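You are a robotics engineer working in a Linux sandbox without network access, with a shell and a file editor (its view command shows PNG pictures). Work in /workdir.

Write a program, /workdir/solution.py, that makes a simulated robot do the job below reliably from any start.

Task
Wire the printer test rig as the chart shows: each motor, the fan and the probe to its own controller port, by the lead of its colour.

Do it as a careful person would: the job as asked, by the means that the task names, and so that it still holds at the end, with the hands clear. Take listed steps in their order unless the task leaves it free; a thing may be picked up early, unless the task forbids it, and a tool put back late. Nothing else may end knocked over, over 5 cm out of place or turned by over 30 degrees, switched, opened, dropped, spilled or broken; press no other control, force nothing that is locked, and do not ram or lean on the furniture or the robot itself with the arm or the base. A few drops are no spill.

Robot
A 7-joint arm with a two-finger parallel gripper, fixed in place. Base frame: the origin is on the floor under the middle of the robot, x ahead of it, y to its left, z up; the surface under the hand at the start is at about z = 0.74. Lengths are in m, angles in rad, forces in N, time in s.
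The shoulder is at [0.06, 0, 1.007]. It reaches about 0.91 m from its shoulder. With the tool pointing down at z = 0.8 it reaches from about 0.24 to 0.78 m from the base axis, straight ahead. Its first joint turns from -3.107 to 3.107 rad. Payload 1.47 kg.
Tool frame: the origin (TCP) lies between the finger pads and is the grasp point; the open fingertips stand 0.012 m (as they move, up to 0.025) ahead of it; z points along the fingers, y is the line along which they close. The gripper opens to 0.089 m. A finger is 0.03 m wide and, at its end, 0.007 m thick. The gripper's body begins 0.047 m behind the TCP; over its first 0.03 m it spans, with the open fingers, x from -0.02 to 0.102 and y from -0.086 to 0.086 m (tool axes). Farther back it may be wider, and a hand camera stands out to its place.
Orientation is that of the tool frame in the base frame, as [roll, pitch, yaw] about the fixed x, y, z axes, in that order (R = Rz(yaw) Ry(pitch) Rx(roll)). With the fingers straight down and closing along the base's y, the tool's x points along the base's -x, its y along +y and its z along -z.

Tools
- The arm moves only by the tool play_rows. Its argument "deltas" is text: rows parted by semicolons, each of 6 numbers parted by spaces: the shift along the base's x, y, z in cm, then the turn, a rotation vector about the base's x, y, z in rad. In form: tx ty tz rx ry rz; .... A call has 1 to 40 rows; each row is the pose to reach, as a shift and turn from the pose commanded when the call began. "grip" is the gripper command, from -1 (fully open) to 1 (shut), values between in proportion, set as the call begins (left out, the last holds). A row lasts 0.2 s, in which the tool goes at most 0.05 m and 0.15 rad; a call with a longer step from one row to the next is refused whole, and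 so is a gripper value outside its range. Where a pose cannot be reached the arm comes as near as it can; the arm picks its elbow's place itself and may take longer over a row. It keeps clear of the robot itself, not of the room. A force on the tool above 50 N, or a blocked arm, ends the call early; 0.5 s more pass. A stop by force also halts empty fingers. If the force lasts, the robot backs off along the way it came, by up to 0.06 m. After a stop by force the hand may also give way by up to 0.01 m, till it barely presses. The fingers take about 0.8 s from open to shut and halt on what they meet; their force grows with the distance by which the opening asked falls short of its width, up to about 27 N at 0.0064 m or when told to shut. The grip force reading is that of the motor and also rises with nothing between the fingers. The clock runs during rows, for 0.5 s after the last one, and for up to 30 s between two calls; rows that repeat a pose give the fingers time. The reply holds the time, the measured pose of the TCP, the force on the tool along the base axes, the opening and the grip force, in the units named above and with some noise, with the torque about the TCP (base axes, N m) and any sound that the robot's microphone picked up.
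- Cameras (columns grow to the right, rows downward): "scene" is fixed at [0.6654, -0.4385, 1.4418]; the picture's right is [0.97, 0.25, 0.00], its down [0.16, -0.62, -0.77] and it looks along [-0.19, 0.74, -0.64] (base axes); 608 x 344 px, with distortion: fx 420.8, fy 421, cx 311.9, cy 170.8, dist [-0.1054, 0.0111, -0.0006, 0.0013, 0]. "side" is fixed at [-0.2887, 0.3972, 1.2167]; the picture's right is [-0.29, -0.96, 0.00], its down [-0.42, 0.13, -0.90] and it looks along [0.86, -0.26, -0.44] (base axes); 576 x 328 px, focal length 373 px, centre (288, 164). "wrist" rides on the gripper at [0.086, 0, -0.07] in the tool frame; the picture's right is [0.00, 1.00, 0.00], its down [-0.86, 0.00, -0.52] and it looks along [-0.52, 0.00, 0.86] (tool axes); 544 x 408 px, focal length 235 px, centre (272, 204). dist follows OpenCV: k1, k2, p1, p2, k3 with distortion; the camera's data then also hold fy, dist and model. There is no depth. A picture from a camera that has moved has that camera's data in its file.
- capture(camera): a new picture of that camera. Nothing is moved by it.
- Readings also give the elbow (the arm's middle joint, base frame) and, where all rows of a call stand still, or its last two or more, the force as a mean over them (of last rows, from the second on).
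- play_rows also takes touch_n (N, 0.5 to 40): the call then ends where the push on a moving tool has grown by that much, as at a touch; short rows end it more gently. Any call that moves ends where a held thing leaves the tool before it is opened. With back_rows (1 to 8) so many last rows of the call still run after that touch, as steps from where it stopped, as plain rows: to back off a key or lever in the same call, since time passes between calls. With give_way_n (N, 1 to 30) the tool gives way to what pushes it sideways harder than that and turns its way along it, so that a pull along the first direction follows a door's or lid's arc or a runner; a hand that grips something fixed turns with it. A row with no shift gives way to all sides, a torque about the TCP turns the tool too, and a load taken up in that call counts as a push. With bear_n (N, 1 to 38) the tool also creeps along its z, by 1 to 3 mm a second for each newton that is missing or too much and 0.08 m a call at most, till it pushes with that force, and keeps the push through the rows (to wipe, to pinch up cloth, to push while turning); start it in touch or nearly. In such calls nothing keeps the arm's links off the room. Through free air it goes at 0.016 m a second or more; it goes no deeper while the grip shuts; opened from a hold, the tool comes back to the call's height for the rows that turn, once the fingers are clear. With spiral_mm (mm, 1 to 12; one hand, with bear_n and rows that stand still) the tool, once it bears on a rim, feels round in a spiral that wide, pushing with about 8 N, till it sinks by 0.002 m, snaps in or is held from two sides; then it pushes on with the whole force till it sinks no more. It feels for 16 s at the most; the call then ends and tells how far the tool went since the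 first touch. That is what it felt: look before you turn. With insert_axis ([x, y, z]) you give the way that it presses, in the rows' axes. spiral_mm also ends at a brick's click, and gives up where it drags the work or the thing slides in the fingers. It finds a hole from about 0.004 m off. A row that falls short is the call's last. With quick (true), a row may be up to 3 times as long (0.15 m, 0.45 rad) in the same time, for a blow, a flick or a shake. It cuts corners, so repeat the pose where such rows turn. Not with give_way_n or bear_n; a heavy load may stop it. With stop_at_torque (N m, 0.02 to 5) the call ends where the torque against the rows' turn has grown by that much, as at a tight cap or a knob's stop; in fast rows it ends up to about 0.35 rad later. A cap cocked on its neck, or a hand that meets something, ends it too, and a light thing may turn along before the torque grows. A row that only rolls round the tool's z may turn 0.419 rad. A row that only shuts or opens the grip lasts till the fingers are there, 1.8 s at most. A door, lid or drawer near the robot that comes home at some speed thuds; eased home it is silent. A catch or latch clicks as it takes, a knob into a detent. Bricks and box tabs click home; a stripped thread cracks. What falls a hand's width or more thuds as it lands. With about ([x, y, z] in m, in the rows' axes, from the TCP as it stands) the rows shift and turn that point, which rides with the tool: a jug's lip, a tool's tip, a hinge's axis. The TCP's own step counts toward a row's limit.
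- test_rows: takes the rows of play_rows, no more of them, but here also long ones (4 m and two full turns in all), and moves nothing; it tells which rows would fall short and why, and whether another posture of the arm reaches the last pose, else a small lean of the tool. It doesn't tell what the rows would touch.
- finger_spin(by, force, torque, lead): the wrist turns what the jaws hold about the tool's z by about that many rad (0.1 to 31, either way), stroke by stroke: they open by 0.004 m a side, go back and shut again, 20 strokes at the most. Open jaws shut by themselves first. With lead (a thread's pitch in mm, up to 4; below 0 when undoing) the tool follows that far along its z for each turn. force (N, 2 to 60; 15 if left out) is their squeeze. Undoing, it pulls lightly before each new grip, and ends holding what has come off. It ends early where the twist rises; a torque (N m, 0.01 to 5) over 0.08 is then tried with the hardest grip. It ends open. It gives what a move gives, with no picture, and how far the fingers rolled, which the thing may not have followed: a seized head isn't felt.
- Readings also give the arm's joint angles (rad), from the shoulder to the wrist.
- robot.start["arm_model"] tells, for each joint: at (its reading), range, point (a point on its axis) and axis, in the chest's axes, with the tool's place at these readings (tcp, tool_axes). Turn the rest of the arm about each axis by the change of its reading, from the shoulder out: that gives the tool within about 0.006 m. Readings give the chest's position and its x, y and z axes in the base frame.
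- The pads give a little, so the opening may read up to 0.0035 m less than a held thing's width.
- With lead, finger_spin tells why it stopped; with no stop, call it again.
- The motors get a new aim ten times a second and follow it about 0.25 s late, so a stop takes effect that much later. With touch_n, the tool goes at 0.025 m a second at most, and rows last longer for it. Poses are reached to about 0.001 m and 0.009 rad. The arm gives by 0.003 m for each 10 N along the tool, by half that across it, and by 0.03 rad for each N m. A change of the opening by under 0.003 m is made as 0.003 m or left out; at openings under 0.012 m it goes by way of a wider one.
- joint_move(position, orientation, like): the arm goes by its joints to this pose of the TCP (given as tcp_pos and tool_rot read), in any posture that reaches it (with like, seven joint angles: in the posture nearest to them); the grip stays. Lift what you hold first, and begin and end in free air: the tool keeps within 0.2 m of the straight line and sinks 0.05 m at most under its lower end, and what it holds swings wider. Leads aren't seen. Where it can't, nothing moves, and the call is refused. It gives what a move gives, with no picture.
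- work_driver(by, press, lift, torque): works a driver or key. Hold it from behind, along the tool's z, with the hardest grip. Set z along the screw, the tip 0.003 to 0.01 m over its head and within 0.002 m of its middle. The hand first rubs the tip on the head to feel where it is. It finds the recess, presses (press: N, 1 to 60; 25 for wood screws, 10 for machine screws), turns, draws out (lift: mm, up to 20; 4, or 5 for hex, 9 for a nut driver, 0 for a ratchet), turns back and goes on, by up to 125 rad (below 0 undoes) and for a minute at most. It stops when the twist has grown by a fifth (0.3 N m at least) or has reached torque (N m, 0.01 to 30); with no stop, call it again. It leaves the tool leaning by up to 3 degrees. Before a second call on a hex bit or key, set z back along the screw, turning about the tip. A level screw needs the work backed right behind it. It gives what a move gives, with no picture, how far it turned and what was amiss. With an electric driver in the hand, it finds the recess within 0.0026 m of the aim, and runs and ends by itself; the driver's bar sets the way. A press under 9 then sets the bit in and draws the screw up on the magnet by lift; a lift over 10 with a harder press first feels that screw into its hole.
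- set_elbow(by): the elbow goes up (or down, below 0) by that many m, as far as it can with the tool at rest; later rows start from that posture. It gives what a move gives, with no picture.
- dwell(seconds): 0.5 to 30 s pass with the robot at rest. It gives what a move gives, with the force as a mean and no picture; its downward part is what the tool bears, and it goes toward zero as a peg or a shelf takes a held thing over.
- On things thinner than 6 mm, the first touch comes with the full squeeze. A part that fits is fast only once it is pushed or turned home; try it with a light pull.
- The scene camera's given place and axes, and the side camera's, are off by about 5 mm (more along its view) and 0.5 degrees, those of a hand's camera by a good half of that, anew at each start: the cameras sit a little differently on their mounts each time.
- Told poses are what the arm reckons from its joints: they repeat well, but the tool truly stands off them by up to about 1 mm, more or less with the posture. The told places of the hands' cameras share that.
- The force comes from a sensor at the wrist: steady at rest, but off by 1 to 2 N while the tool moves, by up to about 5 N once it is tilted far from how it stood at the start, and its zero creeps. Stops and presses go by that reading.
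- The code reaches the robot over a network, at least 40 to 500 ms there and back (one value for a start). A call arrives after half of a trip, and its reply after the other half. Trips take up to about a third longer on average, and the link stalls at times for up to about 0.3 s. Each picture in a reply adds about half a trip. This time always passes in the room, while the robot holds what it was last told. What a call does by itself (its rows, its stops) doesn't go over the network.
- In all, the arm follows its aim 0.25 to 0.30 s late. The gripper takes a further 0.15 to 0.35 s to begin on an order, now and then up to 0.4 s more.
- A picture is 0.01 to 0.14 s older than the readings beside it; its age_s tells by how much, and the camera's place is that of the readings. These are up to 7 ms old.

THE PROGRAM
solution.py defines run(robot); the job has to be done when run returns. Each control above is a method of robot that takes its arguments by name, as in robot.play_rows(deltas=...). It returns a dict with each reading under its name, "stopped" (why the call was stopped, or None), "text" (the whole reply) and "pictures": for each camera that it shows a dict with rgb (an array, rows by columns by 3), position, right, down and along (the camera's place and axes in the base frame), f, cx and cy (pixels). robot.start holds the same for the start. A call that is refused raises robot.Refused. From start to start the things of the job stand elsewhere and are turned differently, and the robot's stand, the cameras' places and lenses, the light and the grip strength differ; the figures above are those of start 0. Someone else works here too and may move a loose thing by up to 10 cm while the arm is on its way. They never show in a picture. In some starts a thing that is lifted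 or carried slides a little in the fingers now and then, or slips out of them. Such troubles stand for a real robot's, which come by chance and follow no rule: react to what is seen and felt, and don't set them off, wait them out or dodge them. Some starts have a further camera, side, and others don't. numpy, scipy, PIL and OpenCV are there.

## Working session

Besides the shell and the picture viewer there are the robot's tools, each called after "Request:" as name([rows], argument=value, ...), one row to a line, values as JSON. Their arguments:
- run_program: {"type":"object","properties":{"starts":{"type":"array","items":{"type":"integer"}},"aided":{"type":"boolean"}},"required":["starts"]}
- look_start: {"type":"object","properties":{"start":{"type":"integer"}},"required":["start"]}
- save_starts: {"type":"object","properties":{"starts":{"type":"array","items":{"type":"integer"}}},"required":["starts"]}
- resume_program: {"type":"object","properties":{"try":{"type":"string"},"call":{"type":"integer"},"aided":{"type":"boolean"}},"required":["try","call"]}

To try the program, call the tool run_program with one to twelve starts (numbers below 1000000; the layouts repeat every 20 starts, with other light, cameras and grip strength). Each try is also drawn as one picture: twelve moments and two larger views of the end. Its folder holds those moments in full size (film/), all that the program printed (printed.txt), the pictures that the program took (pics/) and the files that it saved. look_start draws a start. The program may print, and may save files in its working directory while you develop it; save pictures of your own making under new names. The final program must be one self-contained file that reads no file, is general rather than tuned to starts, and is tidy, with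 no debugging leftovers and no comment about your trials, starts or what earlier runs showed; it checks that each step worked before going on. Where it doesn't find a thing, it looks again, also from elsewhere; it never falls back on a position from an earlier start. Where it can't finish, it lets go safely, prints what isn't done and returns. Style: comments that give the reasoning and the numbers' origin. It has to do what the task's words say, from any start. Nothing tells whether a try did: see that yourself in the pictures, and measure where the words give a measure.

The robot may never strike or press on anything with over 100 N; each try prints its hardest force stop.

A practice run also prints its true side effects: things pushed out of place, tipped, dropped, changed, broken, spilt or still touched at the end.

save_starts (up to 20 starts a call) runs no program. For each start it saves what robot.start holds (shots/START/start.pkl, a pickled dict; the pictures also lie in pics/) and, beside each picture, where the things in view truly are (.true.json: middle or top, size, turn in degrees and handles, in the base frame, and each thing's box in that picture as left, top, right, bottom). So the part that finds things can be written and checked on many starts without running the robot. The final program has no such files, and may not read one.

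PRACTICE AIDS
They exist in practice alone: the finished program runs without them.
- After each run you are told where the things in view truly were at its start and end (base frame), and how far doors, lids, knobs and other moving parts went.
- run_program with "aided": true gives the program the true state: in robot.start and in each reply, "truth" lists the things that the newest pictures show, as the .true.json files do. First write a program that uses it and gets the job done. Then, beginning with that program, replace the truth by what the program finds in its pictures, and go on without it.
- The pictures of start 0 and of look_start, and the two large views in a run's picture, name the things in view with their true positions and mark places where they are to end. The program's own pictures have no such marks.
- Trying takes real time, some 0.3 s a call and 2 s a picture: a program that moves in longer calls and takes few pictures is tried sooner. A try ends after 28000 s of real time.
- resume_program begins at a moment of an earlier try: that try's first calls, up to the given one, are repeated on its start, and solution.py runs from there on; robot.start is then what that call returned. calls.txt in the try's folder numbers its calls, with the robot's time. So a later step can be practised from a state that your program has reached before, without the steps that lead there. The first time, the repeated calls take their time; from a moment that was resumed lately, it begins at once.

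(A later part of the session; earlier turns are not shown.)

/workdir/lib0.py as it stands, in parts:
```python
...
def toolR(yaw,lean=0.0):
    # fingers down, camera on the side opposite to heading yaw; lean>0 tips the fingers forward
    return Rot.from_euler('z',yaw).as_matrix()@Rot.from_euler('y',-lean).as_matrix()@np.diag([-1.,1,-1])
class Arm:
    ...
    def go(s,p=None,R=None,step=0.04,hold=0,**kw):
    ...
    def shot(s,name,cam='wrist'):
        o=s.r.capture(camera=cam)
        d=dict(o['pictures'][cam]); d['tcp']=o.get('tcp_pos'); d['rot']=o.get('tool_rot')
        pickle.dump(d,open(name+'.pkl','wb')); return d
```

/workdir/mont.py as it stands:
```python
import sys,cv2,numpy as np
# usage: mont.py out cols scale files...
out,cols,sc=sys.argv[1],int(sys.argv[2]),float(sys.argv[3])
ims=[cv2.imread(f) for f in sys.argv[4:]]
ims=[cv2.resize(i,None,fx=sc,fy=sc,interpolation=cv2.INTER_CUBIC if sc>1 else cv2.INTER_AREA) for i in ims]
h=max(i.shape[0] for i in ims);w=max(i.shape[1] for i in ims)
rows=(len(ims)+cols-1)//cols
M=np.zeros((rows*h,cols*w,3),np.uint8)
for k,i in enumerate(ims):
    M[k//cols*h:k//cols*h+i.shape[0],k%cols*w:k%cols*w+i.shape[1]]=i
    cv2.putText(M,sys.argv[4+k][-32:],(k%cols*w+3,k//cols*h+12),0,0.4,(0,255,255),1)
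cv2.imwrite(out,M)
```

Request:
run_program(starts=[3])

```text
start 3: the program ran to its end; ended at 17 s after 16 calls; force stops 0; side effects: none; picture: runs/003_start3/film.png
truly, at the start (base frame, m): red lead middle [0.34, 0.125, 0.744]; red plug middle [0.453, 0.071, 0.746], turned -124.0 degrees; red plug middle [0.425, 0.032, 0.746], turned -129.0 degrees; green lead middle [0.391, 0.117, 0.744]; green plug middle [0.506, 0.165, 0.746], turned -79.0 degrees; green plug middle [0.516, 0.118, 0.746], turned -78.0 degrees; blue lead middle [0.395, -0.235, 0.743]; blue plug middle [0.499, -0.166, 0.746], turned -67.0 degrees; blue plug middle [0.517, -0.21, 0.746], turned -67.0 degrees; yellow lead middle [0.431, -0.003, 0.743]; yellow plug middle [0.542, 0.06, 0.746], turned -88.0 degrees; yellow plug middle [0.544, 0.012, 0.746], turned -88.0 degrees; black lead middle [0.297, -0.369, 0.743]; black plug middle [0.414, -0.327, 0.746], turned -82.0 degrees; black plug middle [0.421, -0.375, 0.746], turned -82.0 degrees; white lead middle [0.235, -0.146, 0.741]
truly, at the end (base frame, m): red lead middle [0.34, 0.125, 0.744]; red plug middle [0.453, 0.071, 0.746], turned -124.0 degrees; red plug middle [0.425, 0.032, 0.746], turned -129.0 degrees; green lead middle [0.391, 0.117, 0.744]; green plug middle [0.506, 0.165, 0.746], turned -79.0 degrees; green plug middle [0.516, 0.118, 0.746], turned -78.0 degrees; blue lead middle [0.395, -0.235, 0.743]; blue plug middle [0.499, -0.166, 0.746], turned -67.0 degrees; blue plug middle [0.517, -0.21, 0.746], turned -67.0 degrees; yellow lead middle [0.431, -0.003, 0.743]; yellow plug middle [0.542, 0.06, 0.746], turned -88.0 degrees; yellow plug middle [0.544, 0.012, 0.746], turned -88.0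 degrees; black lead middle [0.297, -0.369, 0.743]; black plug middle [0.414, -0.327, 0.746], turned -82.0 degrees; black plug middle [0.421, -0.375, 0.746], turned -82.0 degrees; white lead middle [0.235, -0.146, 0.741]
['Refused', 'start']
time: 1.7
tcp_pos: [0.4997, -0.0696, 0.85]
tool_rot: [3.142, -0.004, -3.139]
wrist_force: [0.1, 0.0, 0.4]
ft_torque: [0.0, 0.01, 0.01]
gripper_width: 0.089
gripper_force: 0.0
joint angles: [-1.911, -0.85, 1.599, 2.22, 0.969, 1.145, 2.295]
elbow: [0.1828, 0.1911, 1.199]
joints allow a turn about the tool's z of: [0.873, -5.934]
chest position: [-0.0, 0.0001, 1.007]
chest axes: [[1.0, 0.0, 0.0], [0.0, 1.0, 0.0], [0.0, 0.0, 1.0]] ['stopped', 'text', 'time', 'tcp_pos', 'tool_rot', 'wrist_force', 'ft_torque', 'gripper_width', 'gripper_force', 'joint angles', 'elbow', "joints allow a turn about the tool's z of", 'chest position', 'chest axes', 'pictures'] [] 0.9032089710235596
[0.5548, 0.2001, 0.7993] [-3.138, -0.002, -3.14] None 2.8920791149139404
[0.5546, 0.1102, 0.7993] [3.14, 0.0, -3.14] None 4.442178010940552
[0.5546, -0.0201, 0.7992] [3.14, -0.002, -3.138] None 5.972759246826172
[0.5548, -0.099, 0.7992] [3.14, -0.002, -3.138] None 7.290811538696289
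[0.5552, -0.2203, 0.7995] [3.14, -0.002, -3.138] None 9.05495810508728
[0.5549, -0.3201, 0.8] [3.14, -0.002, -3.138] None 10.512571811676025
taken ['stopped', 'text', 'taken', 'pictures']
{'stopped': None, 'text': 'would fall short: row 1 (row 1: joint 1 at its end (1 is at the shoulder); short by 0.289 m and 0.0 rad; no clear posture reaches the last pose from here)', 'would fall short': 'row 1 (row 1: joint 1 at its end (1 is at the shoulder); short by 0.289 m and 0.0 rad; no clear posture reaches the last pose from here)', 'pictures': {}}
```

```bash
cd /workdir && ls runs/003_start3 runs/003_start3/pics; cat runs/003_start3/calls.txt | head -8; cd runs/003_start3/pics; python3 ../../../mont.py ../../../v/a.png 2 1.7 $(ls *wrist.png | tail -7 | head -6)
```

```text
runs/003_start3:
a0.pkl
b0.pkl
b1.pkl
b2.pkl
b3.pkl
b4.pkl
b5.pkl
calls.txt
film
film.png
pics
printed.txt
solution.py

runs/003_start3/pics:
000_scene.json
000_scene.png
000_side.json
000_side.png
000_wrist.json
000_wrist.png
002_wrist.json
002_wrist.png
004_wrist.json
004_wrist.png
007_wrist.json
007_wrist.png
009_wrist.json
009_wrist.png
012_wrist.json
012_wrist.png
014_wrist.json
014_wrist.png
016_wrist.json
016_wrist.png
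017_wrist.json
017_wrist.png
1 1.7 s play_rows
2 2.1 s capture
3 4.8 s play_rows
4 5.2 s capture
5 6.8 s play_rows
6 7.2 s capture
7 9.2 s play_rows
8 9.6 s capture
```

View /workdir/v/a.png

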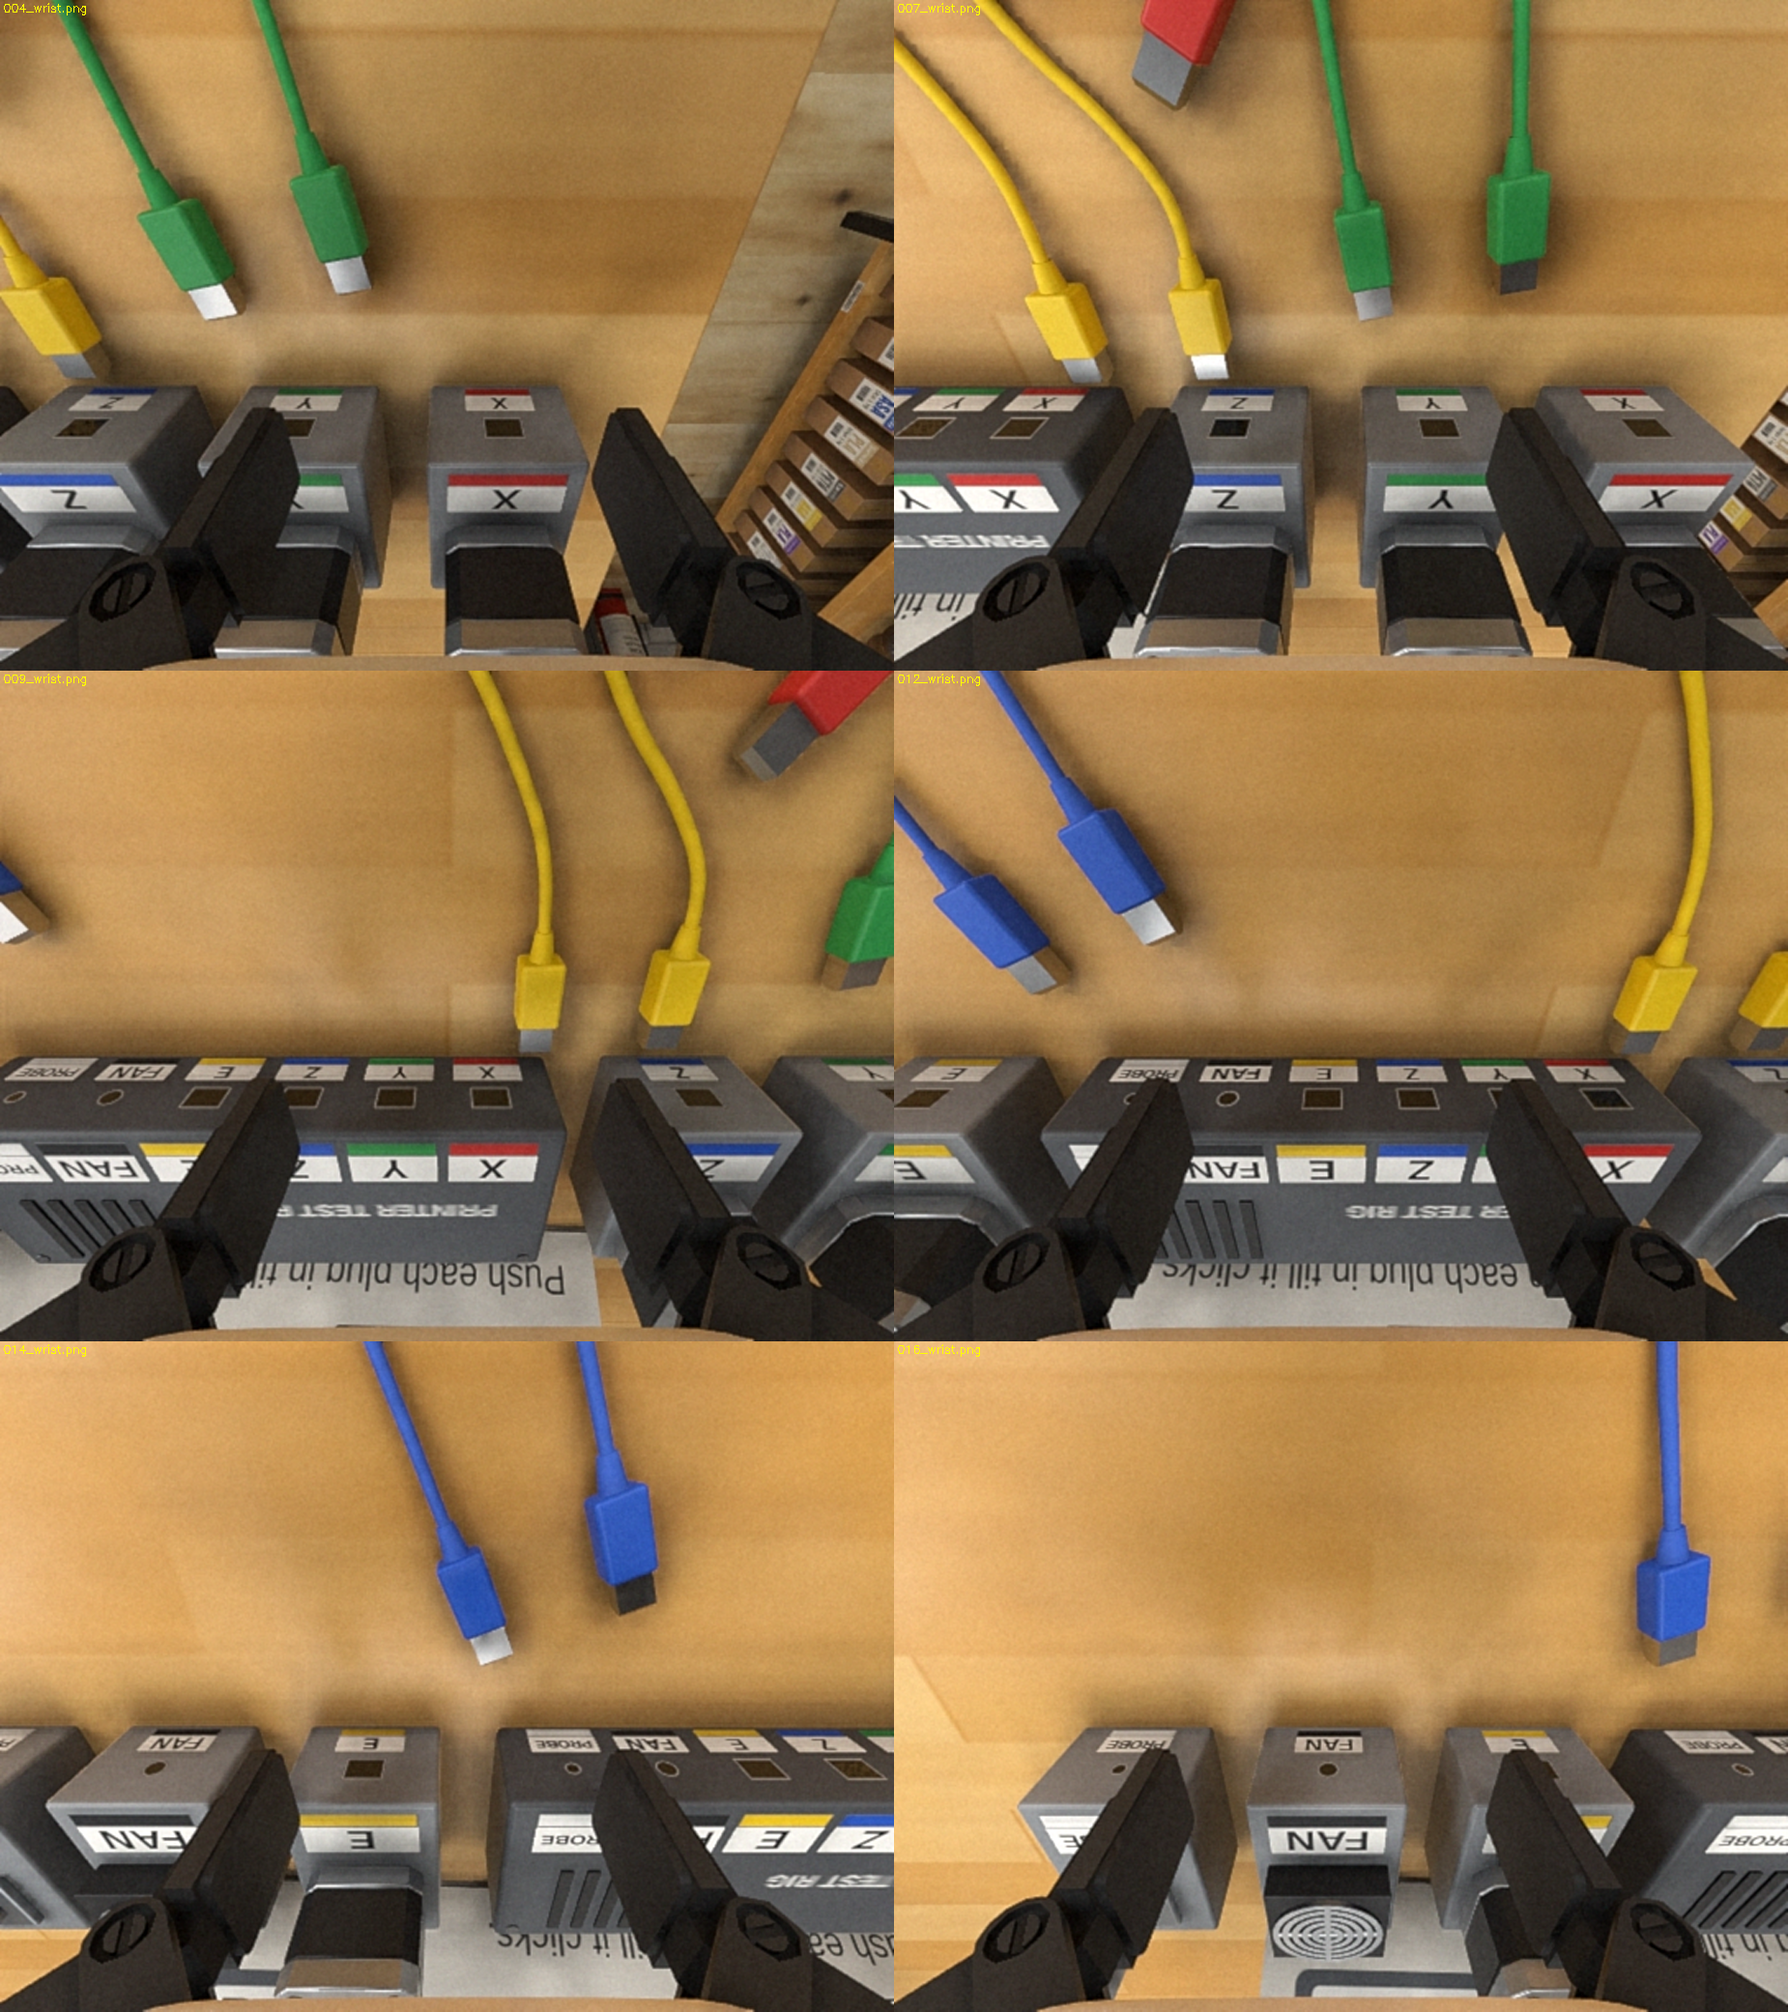

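```bash
cd /workdir && cat > geo.py <<'E'
import numpy as np,cv2,pickle,json
np.set_printoptions(precision=4,suppress=True,linewidth=200)
def load(f): return pickle.load(open(f,'rb'))
def loadpng(f):
    d=json.load(open(f[:-4]+'.json')); d={k:(np.array(v) if isinstance(v,list) else v) for k,v in d.items()}
    d['rgb']=cv2.imread(f)[:,:,::-1].copy(); return d
def proj(c,P):
    d=np.asarray(P,float)-c['position']
    z=d@c['along']; x=d@c['right']/z; y=d@c['down']/z
    if c.get('dist') is not None:
        k1,k2,p1,p2,k3=c['dist']; r2=x*x+y*y; g=1+k1*r2+k2*r2**2+k3*r2**3
        x,y=x*g+2*p1*x*y+p2*(r2+2*x*x),y*g+p1*(r2+2*y*y)+2*p2*x*y
    return np.stack([c['cx']+c['f']*x,c['cy']+c.get('fy',c['f'])*y],-1)
def ortho(c,o,eu,ev,nu,nv,res,off=0.5):
    u,v=np.meshgrid(np.arange(nu)*res,np.arange(nv)*res)
    P=np.array(o)+u[...,None]*np.array(eu)+v[...,None]*np.array(ev)
    q=(proj(c,P)-off).astype(np.float32)
    return cv2.remap(c['rgb'],q[...,0],q[...,1],cv2.INTER_CUBIC)
def save(f,im): cv2.imwrite(f,np.ascontiguousarray(im[:,:,::-1]))
E
cat > t1.py <<'E'
from geo import *
C=[load(f'runs/003_start3/b{k}.pkl') for k in range(6)]
# plane sweep: front plane from views 2,3; top plane from views 2,3
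def ncc(a,b):
    a=a.astype(float)-a.mean((0,1));b=b.astype(float)-b.mean((0,1));return (a*b).sum()/np.sqrt((a*a).sum()*(b*b).sum())
for x in np.arange(0.57,0.60,0.002):
    a,b=[ortho(C[k],[x,0.0,0.755],[0,-1,0],[0,0,-1],400,60,0.00025) for k in (2,3)]
    print('x',round(x,4),round(ncc(a,b),3))
for z in np.arange(0.77,0.79,0.002):
    a,b=[ortho(C[k],[0.625,0.0,z],[0,-1,0],[-1,0,0],200,140,0.00025) for k in (2,3)]
    print('z',round(z,4),round(ncc(a,b),3))
E
python3 t1.py
```

```text
x 0.57 0.923
x 0.572 0.705
x 0.574 0.558
x 0.576 0.424
x 0.578 0.341
x 0.58 0.388
x 0.582 0.474
x 0.584 0.513
x 0.586 0.041
x 0.588 -0.047
x 0.59 0.066
x 0.592 -0.099
x 0.594 -0.074
x 0.596 -0.057
x 0.598 -0.047
x 0.6 -0.048
z 0.77 0.121
z 0.772 0.17
z 0.774 0.23
z 0.776 0.215
z 0.778 0.174
z 0.78 0.209
z 0.782 0.247
z 0.784 0.301
z 0.786 0.211
z 0.788 0.128
z 0.79 0.115
```

```bash
cd /workdir && cat > t1.py <<'E'
from geo import *
C=[load(f'runs/003_start3/b{k}.pkl') for k in range(6)]
def ncc(a,b):
    a=a.astype(float)-a.mean((0,1));b=b.astype(float)-b.mean((0,1));return (a*b).sum()/np.sqrt((a*a).sum()*(b*b).sum())
print([(round(x,4),round(ncc(*[ortho(C[k],[x,0.0,0.755],[0,-1,0],[0,0,-1],400,60,0.00025) for k in (2,3)]),3)) for x in np.arange(0.566,0.572,0.0005)])
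x=0.5695
rows=[]
for k,y in zip(range(6),[0.20,0.11,-0.02,-0.10,-0.22,-0.32]):
    rows.append(ortho(C[k],[x,y+0.10,0.79],[0,-1,0],[0,0,-1],800,220,0.00025))
save('v/a.png',np.vstack([np.hstack(rows[i:i+2]) for i in (0,2,4)]))
E
python3 t1.py
```

```text
[(np.float64(0.566), np.float64(0.85)), (np.float64(0.5665), np.float64(0.854)), (np.float64(0.567), np.float64(0.867)), (np.float64(0.5675), np.float64(0.891)), (np.float64(0.568), np.float64(0.925)), (np.float64(0.5685), np.float64(0.959)), (np.float64(0.569), np.float64(0.975)), (np.float64(0.5695), np.float64(0.963)), (np.float64(0.57), np.float64(0.923)), (np.float64(0.5705), np.float64(0.867)), (np.float64(0.571), np.float64(0.806)), (np.float64(0.5715), np.float64(0.751)), (np.float64(0.572), np.float64(0.705))]
```

View /workdir/v/a.png

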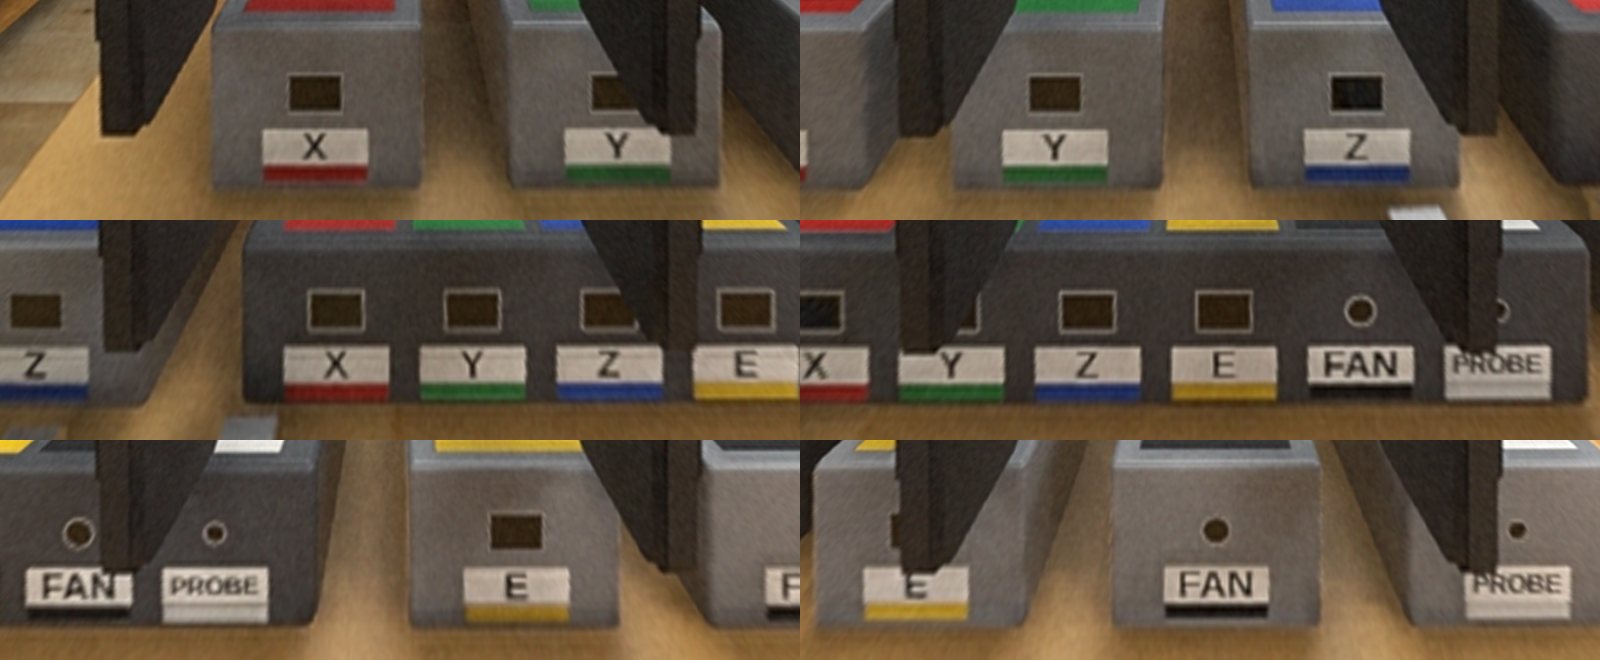

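```bash
cd /workdir && cat lib0.py > solution.py; cat >> solution.py <<'E'
def run(robot):
    a=Arm(robot)
    o=a.go([0.48,-0.089,0.90],toolR(0),grip=-1)
    k=0
    for (x,y,z,yaw,lean) in [(0.50,-0.089,0.88,0,0),(0.53,-0.089,0.82,0,0),(0.52,-0.089,0.82,0.6,0),(0.52,-0.089,0.82,-0.6,0),(0.51,-0.089,0.83,0,0.45),(0.53,-0.089,0.86,0,-0.25),
        (0.52,0.06,0.83,0.3,0.3),(0.51,0.15,0.83,0,0.4),(0.52,0.15,0.83,0.0,0.0),(0.50,0.10,0.84,0.6,0.2),(0.52,-0.24,0.83,-0.3,0.3),(0.51,-0.32,0.83,0,0.4),(0.52,-0.32,0.83,0,0.),(0.50,-0.28,0.84,-0.6,0.2)]:
        o=a.go([x,y,z],toolR(yaw,lean),hold=2); print(k,o['tcp_pos'],o['tool_rot'],o['stopped'],o['joint angles'])
        d=a.shot('c%02d'%k); d['tcp']=o['tcp_pos']; d['rot']=o['tool_rot']; pickle.dump(d,open('c%02d.pkl'%k,'wb')); k+=1
    a.go([0.45,-0.28,0.84],toolR(0))
    for g in (-1,-0.5,0,0.3,0.5,0.66,0.8,1):
        o=a.go(grip=g,hold=5); print(g,o['gripper_width'],o['gripper_force'])
        d=a.shot('g'); d['tcp']=o['tcp_pos']; d['rot']=o['tool_rot'];d['w']=o['gripper_width']; pickle.dump(d,open('g%02d.pkl'%k,'wb')); k+=1
    for g in (1,0.66,0.4,0):
        a.go([0.47,-0.29,0.775],grip=g,hold=5)
        o=a.go([0.47,-0.29,0.75],step=0.001,touch_n=3); print('touch',g,o['gripper_width'],o['tcp_pos'],o['wrist_force'],o['stopped'])
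    a.go([0.47,-0.29,0.85])
E
```

```text
(no output)
```

Request:
run_program(starts=[3,23])

```text
start 3: the program ran to its end; ended at 90 s after 55 calls; force stops 0; side effects: none; picture: runs/004_start3/film.png
truly, at the start (base frame, m): red lead middle [0.34, 0.125, 0.744]; red plug middle [0.453, 0.071, 0.746], turned -124.0 degrees; red plug middle [0.425, 0.032, 0.746], turned -129.0 degrees; green lead middle [0.391, 0.117, 0.744]; green plug middle [0.506, 0.165, 0.746], turned -79.0 degrees; green plug middle [0.516, 0.118, 0.746], turned -78.0 degrees; blue lead middle [0.395, -0.235, 0.743]; blue plug middle [0.499, -0.166, 0.746], turned -67.0 degrees; blue plug middle [0.517, -0.21, 0.746], turned -67.0 degrees; yellow lead middle [0.431, -0.003, 0.743]; yellow plug middle [0.542, 0.06, 0.746], turned -88.0 degrees; yellow plug middle [0.544, 0.012, 0.746], turned -88.0 degrees; black lead middle [0.297, -0.369, 0.743]; black plug middle [0.414, -0.327, 0.746], turned -82.0 degrees; black plug middle [0.421, -0.375, 0.746], turned -82.0 degrees; white lead middle [0.235, -0.146, 0.741]
truly, at the end (base frame, m): red lead middle [0.34, 0.125, 0.744]; red plug middle [0.453, 0.071, 0.746], turned -124.0 degrees; red plug middle [0.425, 0.032, 0.746], turned -129.0 degrees; green lead middle [0.391, 0.117, 0.744]; green plug middle [0.506, 0.165, 0.746], turned -79.0 degrees; green plug middle [0.516, 0.118, 0.746], turned -78.0 degrees; blue lead middle [0.395, -0.235, 0.743]; blue plug middle [0.499, -0.166, 0.746], turned -67.0 degrees; blue plug middle [0.517, -0.21, 0.746], turned -67.0 degrees; yellow lead middle [0.431, -0.003, 0.743]; yellow plug middle [0.542, 0.06, 0.746], turned -88.0 degrees; yellow plug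 middle [0.544, 0.012, 0.746], turned -88.0 degrees; black lead middle [0.297, -0.369, 0.743]; black plug middle [0.414, -0.327, 0.746], turned -82.0 degrees; black plug middle [0.421, -0.375, 0.746], turned -82.0 degrees; white lead middle [0.235, -0.146, 0.741]
0 [0.4997, -0.089, 0.8796] [-3.141, 0.0, -3.139] None [-1.923, -0.808, 1.534, 2.187, 0.895, 1.185, 2.293]
1 [0.529, -0.0887, 0.8193] [-3.141, 0.0, -3.139] None [-2.101, -0.871, 1.766, 2.119, 1.007, 1.091, 2.274]
2 [0.5199, -0.0888, 0.8197] [3.14, 0.002, -2.547] None [-2.096, -0.766, 1.799, 2.166, 0.927, 1.009, 1.716]
3 [0.5199, -0.0893, 0.82] [3.14, -0.004, 2.546] None [-2.061, -0.958, 1.696, 2.143, 1.087, 1.168, 2.817]
4 [0.5092, -0.0892, 0.8296] [-3.136, 0.451, -3.141] None [-1.796, -0.75, 1.628, 2.494, 1.588, 0.714, 1.815]
5 [0.5297, -0.0888, 0.86] [-3.14, -0.246, 3.141] None [-2.241, -0.92, 1.763, 1.843, 0.789, 1.435, 2.402]
6 [0.5196, 0.06, 0.83] [3.14, 0.3, -2.845] None [-1.548, -0.752, 1.656, 2.398, 1.314, 0.789, 2.054]
7 [0.5095, 0.1497, 0.8301] [-3.138, 0.402, -3.14] None [-1.267, -0.916, 1.681, 2.412, 1.398, 0.672, 2.597]
8 [0.52, 0.1499, 0.8294] [-3.138, 0.0, -3.14] None [-1.6, -0.897, 1.737, 2.087, 1.012, 1.136, 2.779]
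9 [0.499, 0.1001, 0.8395] [-3.141, 0.201, -2.541] None [-1.457, -0.661, 1.621, 2.374, 1.091, 0.848, 1.972]
10 [0.5197, -0.2398, 0.8298] [3.141, 0.3, 2.841] None [-2.374, -0.787, 1.803, 2.203, 1.279, 0.813, 2.093]
11 [0.5097, -0.3202, 0.8299] [-3.14, 0.396, -3.14] None [-2.733, -0.742, 1.923, 2.084, 1.363, 0.916, 1.557]
12 [0.5201, -0.3202, 0.8293] [-3.142, -0.002, 3.14] None [-2.791, -0.958, 1.894, 1.768, 0.984, 1.196, 1.944]
13 [0.4998, -0.2798, 0.8404] [3.141, 0.199, 2.541] None [-2.452, -0.913, 1.726, 2.115, 1.185, 0.981, 2.417]
-1 0.089 0.0
-0.5 0.0669 0.0
0 0.0448 0.1
0.3 0.0307 0.2
0.5 0.0221 0.0
0.66 0.0147 0.2
0.8 0.008 0.1
1 0.0 22.3
touch 1 0.0 [0.47, -0.2904, 0.7644] [-0.3, -0.3, 0.7] stopped in row 13: the force on the tool changed by as much as was asked; the commanded pose now lies on the row's line, as far along as the tool got
touch 0.66 0.0147 [0.4697, -0.2896, 0.7654] [-0.4, 0.2, 0.6] stopped in row 12: the force on the tool changed by as much as was asked; the commanded pose now lies on the row's line, as far along as the tool got
touch 0.4 0.0269 [0.4706, -0.2904, 0.7653] [-0.5, -0.1, 0.6] stopped in row 12: the force on the tool changed by as much as was asked; the commanded pose now lies on the row's line, as far along as the tool got
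touch 0 0.0442 [0.4697, -0.2899, 0.7637] [0.1, 0.0, 0.4] stopped in row 14: the force on the tool changed by as much as was asked; the commanded pose now lies on the row's line, as far along as the tool got

start 23: the program ran to its end; ended at 98 s after 55 calls; force stops 0; side effects: none; picture: runs/004_start23/film.png
truly, at the start (base frame, m): red lead middle [0.34, 0.125, 0.744]; red plug middle [0.453, 0.071, 0.746], turned -124.0 degrees; red plug middle [0.425, 0.032, 0.746], turned -129.0 degrees; green lead middle [0.391, 0.117, 0.744]; green plug middle [0.506, 0.165, 0.746], turned -79.0 degrees; green plug middle [0.516, 0.118, 0.746], turned -78.0 degrees; blue lead middle [0.395, -0.235, 0.743]; blue plug middle [0.499, -0.166, 0.746], turned -67.0 degrees; blue plug middle [0.517, -0.21, 0.746], turned -67.0 degrees; yellow lead middle [0.431, -0.003, 0.743]; yellow plug middle [0.542, 0.06, 0.746], turned -88.0 degrees; yellow plug middle [0.544, 0.012, 0.746], turned -88.0 degrees; black lead middle [0.297, -0.369, 0.743]; black plug middle [0.414, -0.327, 0.746], turned -82.0 degrees; black plug middle [0.421, -0.375, 0.746], turned -82.0 degrees; white lead middle [0.235, -0.146, 0.741]
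truly, at the end (base frame, m): red lead middle [0.34, 0.125, 0.744]; red plug middle [0.453, 0.071, 0.746], turned -124.0 degrees; red plug middle [0.425, 0.032, 0.746], turned -129.0 degrees; green lead middle [0.391, 0.117, 0.744]; green plug middle [0.506, 0.165, 0.746], turned -79.0 degrees; green plug middle [0.516, 0.118, 0.746], turned -78.0 degrees; blue lead middle [0.395, -0.235, 0.743]; blue plug middle [0.499, -0.166, 0.746], turned -67.0 degrees; blue plug middle [0.517, -0.21, 0.746], turned -67.0 degrees; yellow lead middle [0.431, -0.003, 0.743]; yellow plug middle [0.542, 0.06, 0.746], turned -88.0 degrees; yellow plug middle [0.544, 0.012, 0.746], turned -88.0 degrees; black lead middle [0.297, -0.369, 0.743]; black plug middle [0.414, -0.327, 0.746], turned -82.0 degrees; black plug middle [0.421, -0.375, 0.746], turned -82.0 degrees; white lead middle [0.235, -0.146, 0.741]
0 [0.4998, -0.0892, 0.8799] [3.141, 0.0, 3.141] None [-1.925, -0.824, 1.529, 2.185, 0.908, 1.196, 2.286]
1 [0.53, -0.089, 0.8198] [3.141, 0.0, 3.141] None [-2.101, -0.883, 1.759, 2.115, 1.019, 1.101, 2.269]
2 [0.5201, -0.0889, 0.8201] [-3.141, 0.0, -2.539] None [-2.094, -0.78, 1.792, 2.162, 0.937, 1.019, 1.703]
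3 [0.5195, -0.0889, 0.8197] [-3.14, 0.004, 2.541] None [-2.051, -0.974, 1.688, 2.147, 1.1, 1.169, 2.819]
4 [0.5098, -0.0891, 0.8296] [-3.136, 0.445, -3.14] None [-1.798, -0.77, 1.623, 2.491, 1.585, 0.738, 1.822]
5 [0.5297, -0.0886, 0.8596] [-3.135, -0.25, -3.142] None [-2.238, -0.932, 1.756, 1.841, 0.796, 1.442, 2.4]
6 [0.5197, 0.0594, 0.8298] [-3.138, 0.298, -2.845] None [-1.546, -0.773, 1.651, 2.396, 1.321, 0.803, 2.056]
7 [0.5096, 0.1503, 0.8302] [-3.142, 0.396, 3.14] None [-1.269, -0.932, 1.674, 2.409, 1.405, 0.693, 2.595]
8 [0.52, 0.1506, 0.8299] [3.14, -0.004, 3.141] None [-1.604, -0.908, 1.731, 2.082, 1.021, 1.152, 2.773]
9 [0.4999, 0.0996, 0.8398] [3.138, 0.199, -2.545] None [-1.464, -0.679, 1.62, 2.367, 1.101, 0.867, 1.967]
10 [0.5199, -0.24, 0.8298] [-3.136, 0.298, 2.846] None [-2.374, -0.785, 1.805, 2.203, 1.274, 0.81, 2.093]
11 [0.5098, -0.3197, 0.8299] [-3.141, 0.4, 3.141] None [-2.735, -0.737, 1.929, 2.086, 1.365, 0.911, 1.553]
12 [0.5201, -0.3199, 0.8301] [-3.138, 0.002, -3.14] None [-2.789, -0.953, 1.894, 1.772, 0.983, 1.189, 1.941]
13 [0.4998, -0.2804, 0.84] [3.14, 0.197, 2.541] None [-2.456, -0.929, 1.721, 2.11, 1.196, 0.998, 2.412]
-1 0.0887 0.0
-0.5 0.0668 0.0
0 0.0439 0.2
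0.3 0.0308 0.1
0.5 0.022 0.1
0.66 0.0148 0.0
0.8 0.0079 0.0
1 0.0 22.3
touch 1 0.0 [0.47, -0.2896, 0.7643] [0.1, 0.0, 0.3] stopped in row 14: the force on the tool changed by as much as was asked; the commanded pose now lies on the row's line, as far along as the tool got
touch 0.66 0.0148 [0.4698, -0.2902, 0.7649] [0.4, 0.0, 0.2] stopped in row 13: the force on the tool changed by as much as was asked; the commanded pose now lies on the row's line, as far along as the tool got
touch 0.4 0.0268 [0.4705, -0.2897, 0.7649] [0.4, -0.3, 0.2] stopped in row 12: the force on the tool changed by as much as was asked; the commanded pose now lies on the row's line, as far along as the tool got
touch 0 0.0448 [0.4698, -0.2898, 0.7634] [0.5, 0.0, 0.8] stopped in row 14: the force on the tool changed by as much as was asked; the commanded pose now lies on the row's line, as far along as the tool got
```

```bash
cd /workdir && cat > t1.py <<'E'
from geo import *
C=[load(f'runs/004_start3/c{k:02d}.pkl') for k in range(14)]
def ncc(a,b):
    a=a.astype(float)-a.mean((0,1));b=b.astype(float)-b.mean((0,1));return (a*b).sum()/np.sqrt((a*a).sum()*(b*b).sum())
print([(float(round(z,4)),float(round(ncc(*[ortho(C[k],[0.60,-0.04,z],[0,-1,0],[-1,0,0],400,100,0.00025) for k in (0,1)]),3))) for z in np.arange(0.778,0.79,0.001)])
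rows=[]
for k,y in zip((1,8,12),[-0.089,0.15,-0.32]):
    rows.append(np.hstack([ortho(C[k],[0.66,y+0.11,0.7845],[0,-1,0],[-1,0,0],880,400,0.00025),ortho(C[{1:4,8:7,12:11}[k]],[0.569,y+0.11,0.83],[0,-1,0],[0,0,-1],880,400,0.00025)]))
save('v/a.png',np.vstack(rows))
E
python3 t1.py
```

```text
[(0.778, 0.773), (0.779, 0.728), (0.78, 0.744), (0.781, 0.811), (0.782, 0.872), (0.783, 0.923), (0.784, 0.957), (0.785, 0.97), (0.786, 0.958), (0.787, 0.92), (0.788, 0.88), (0.789, 0.828), (0.79, 0.76)]
```

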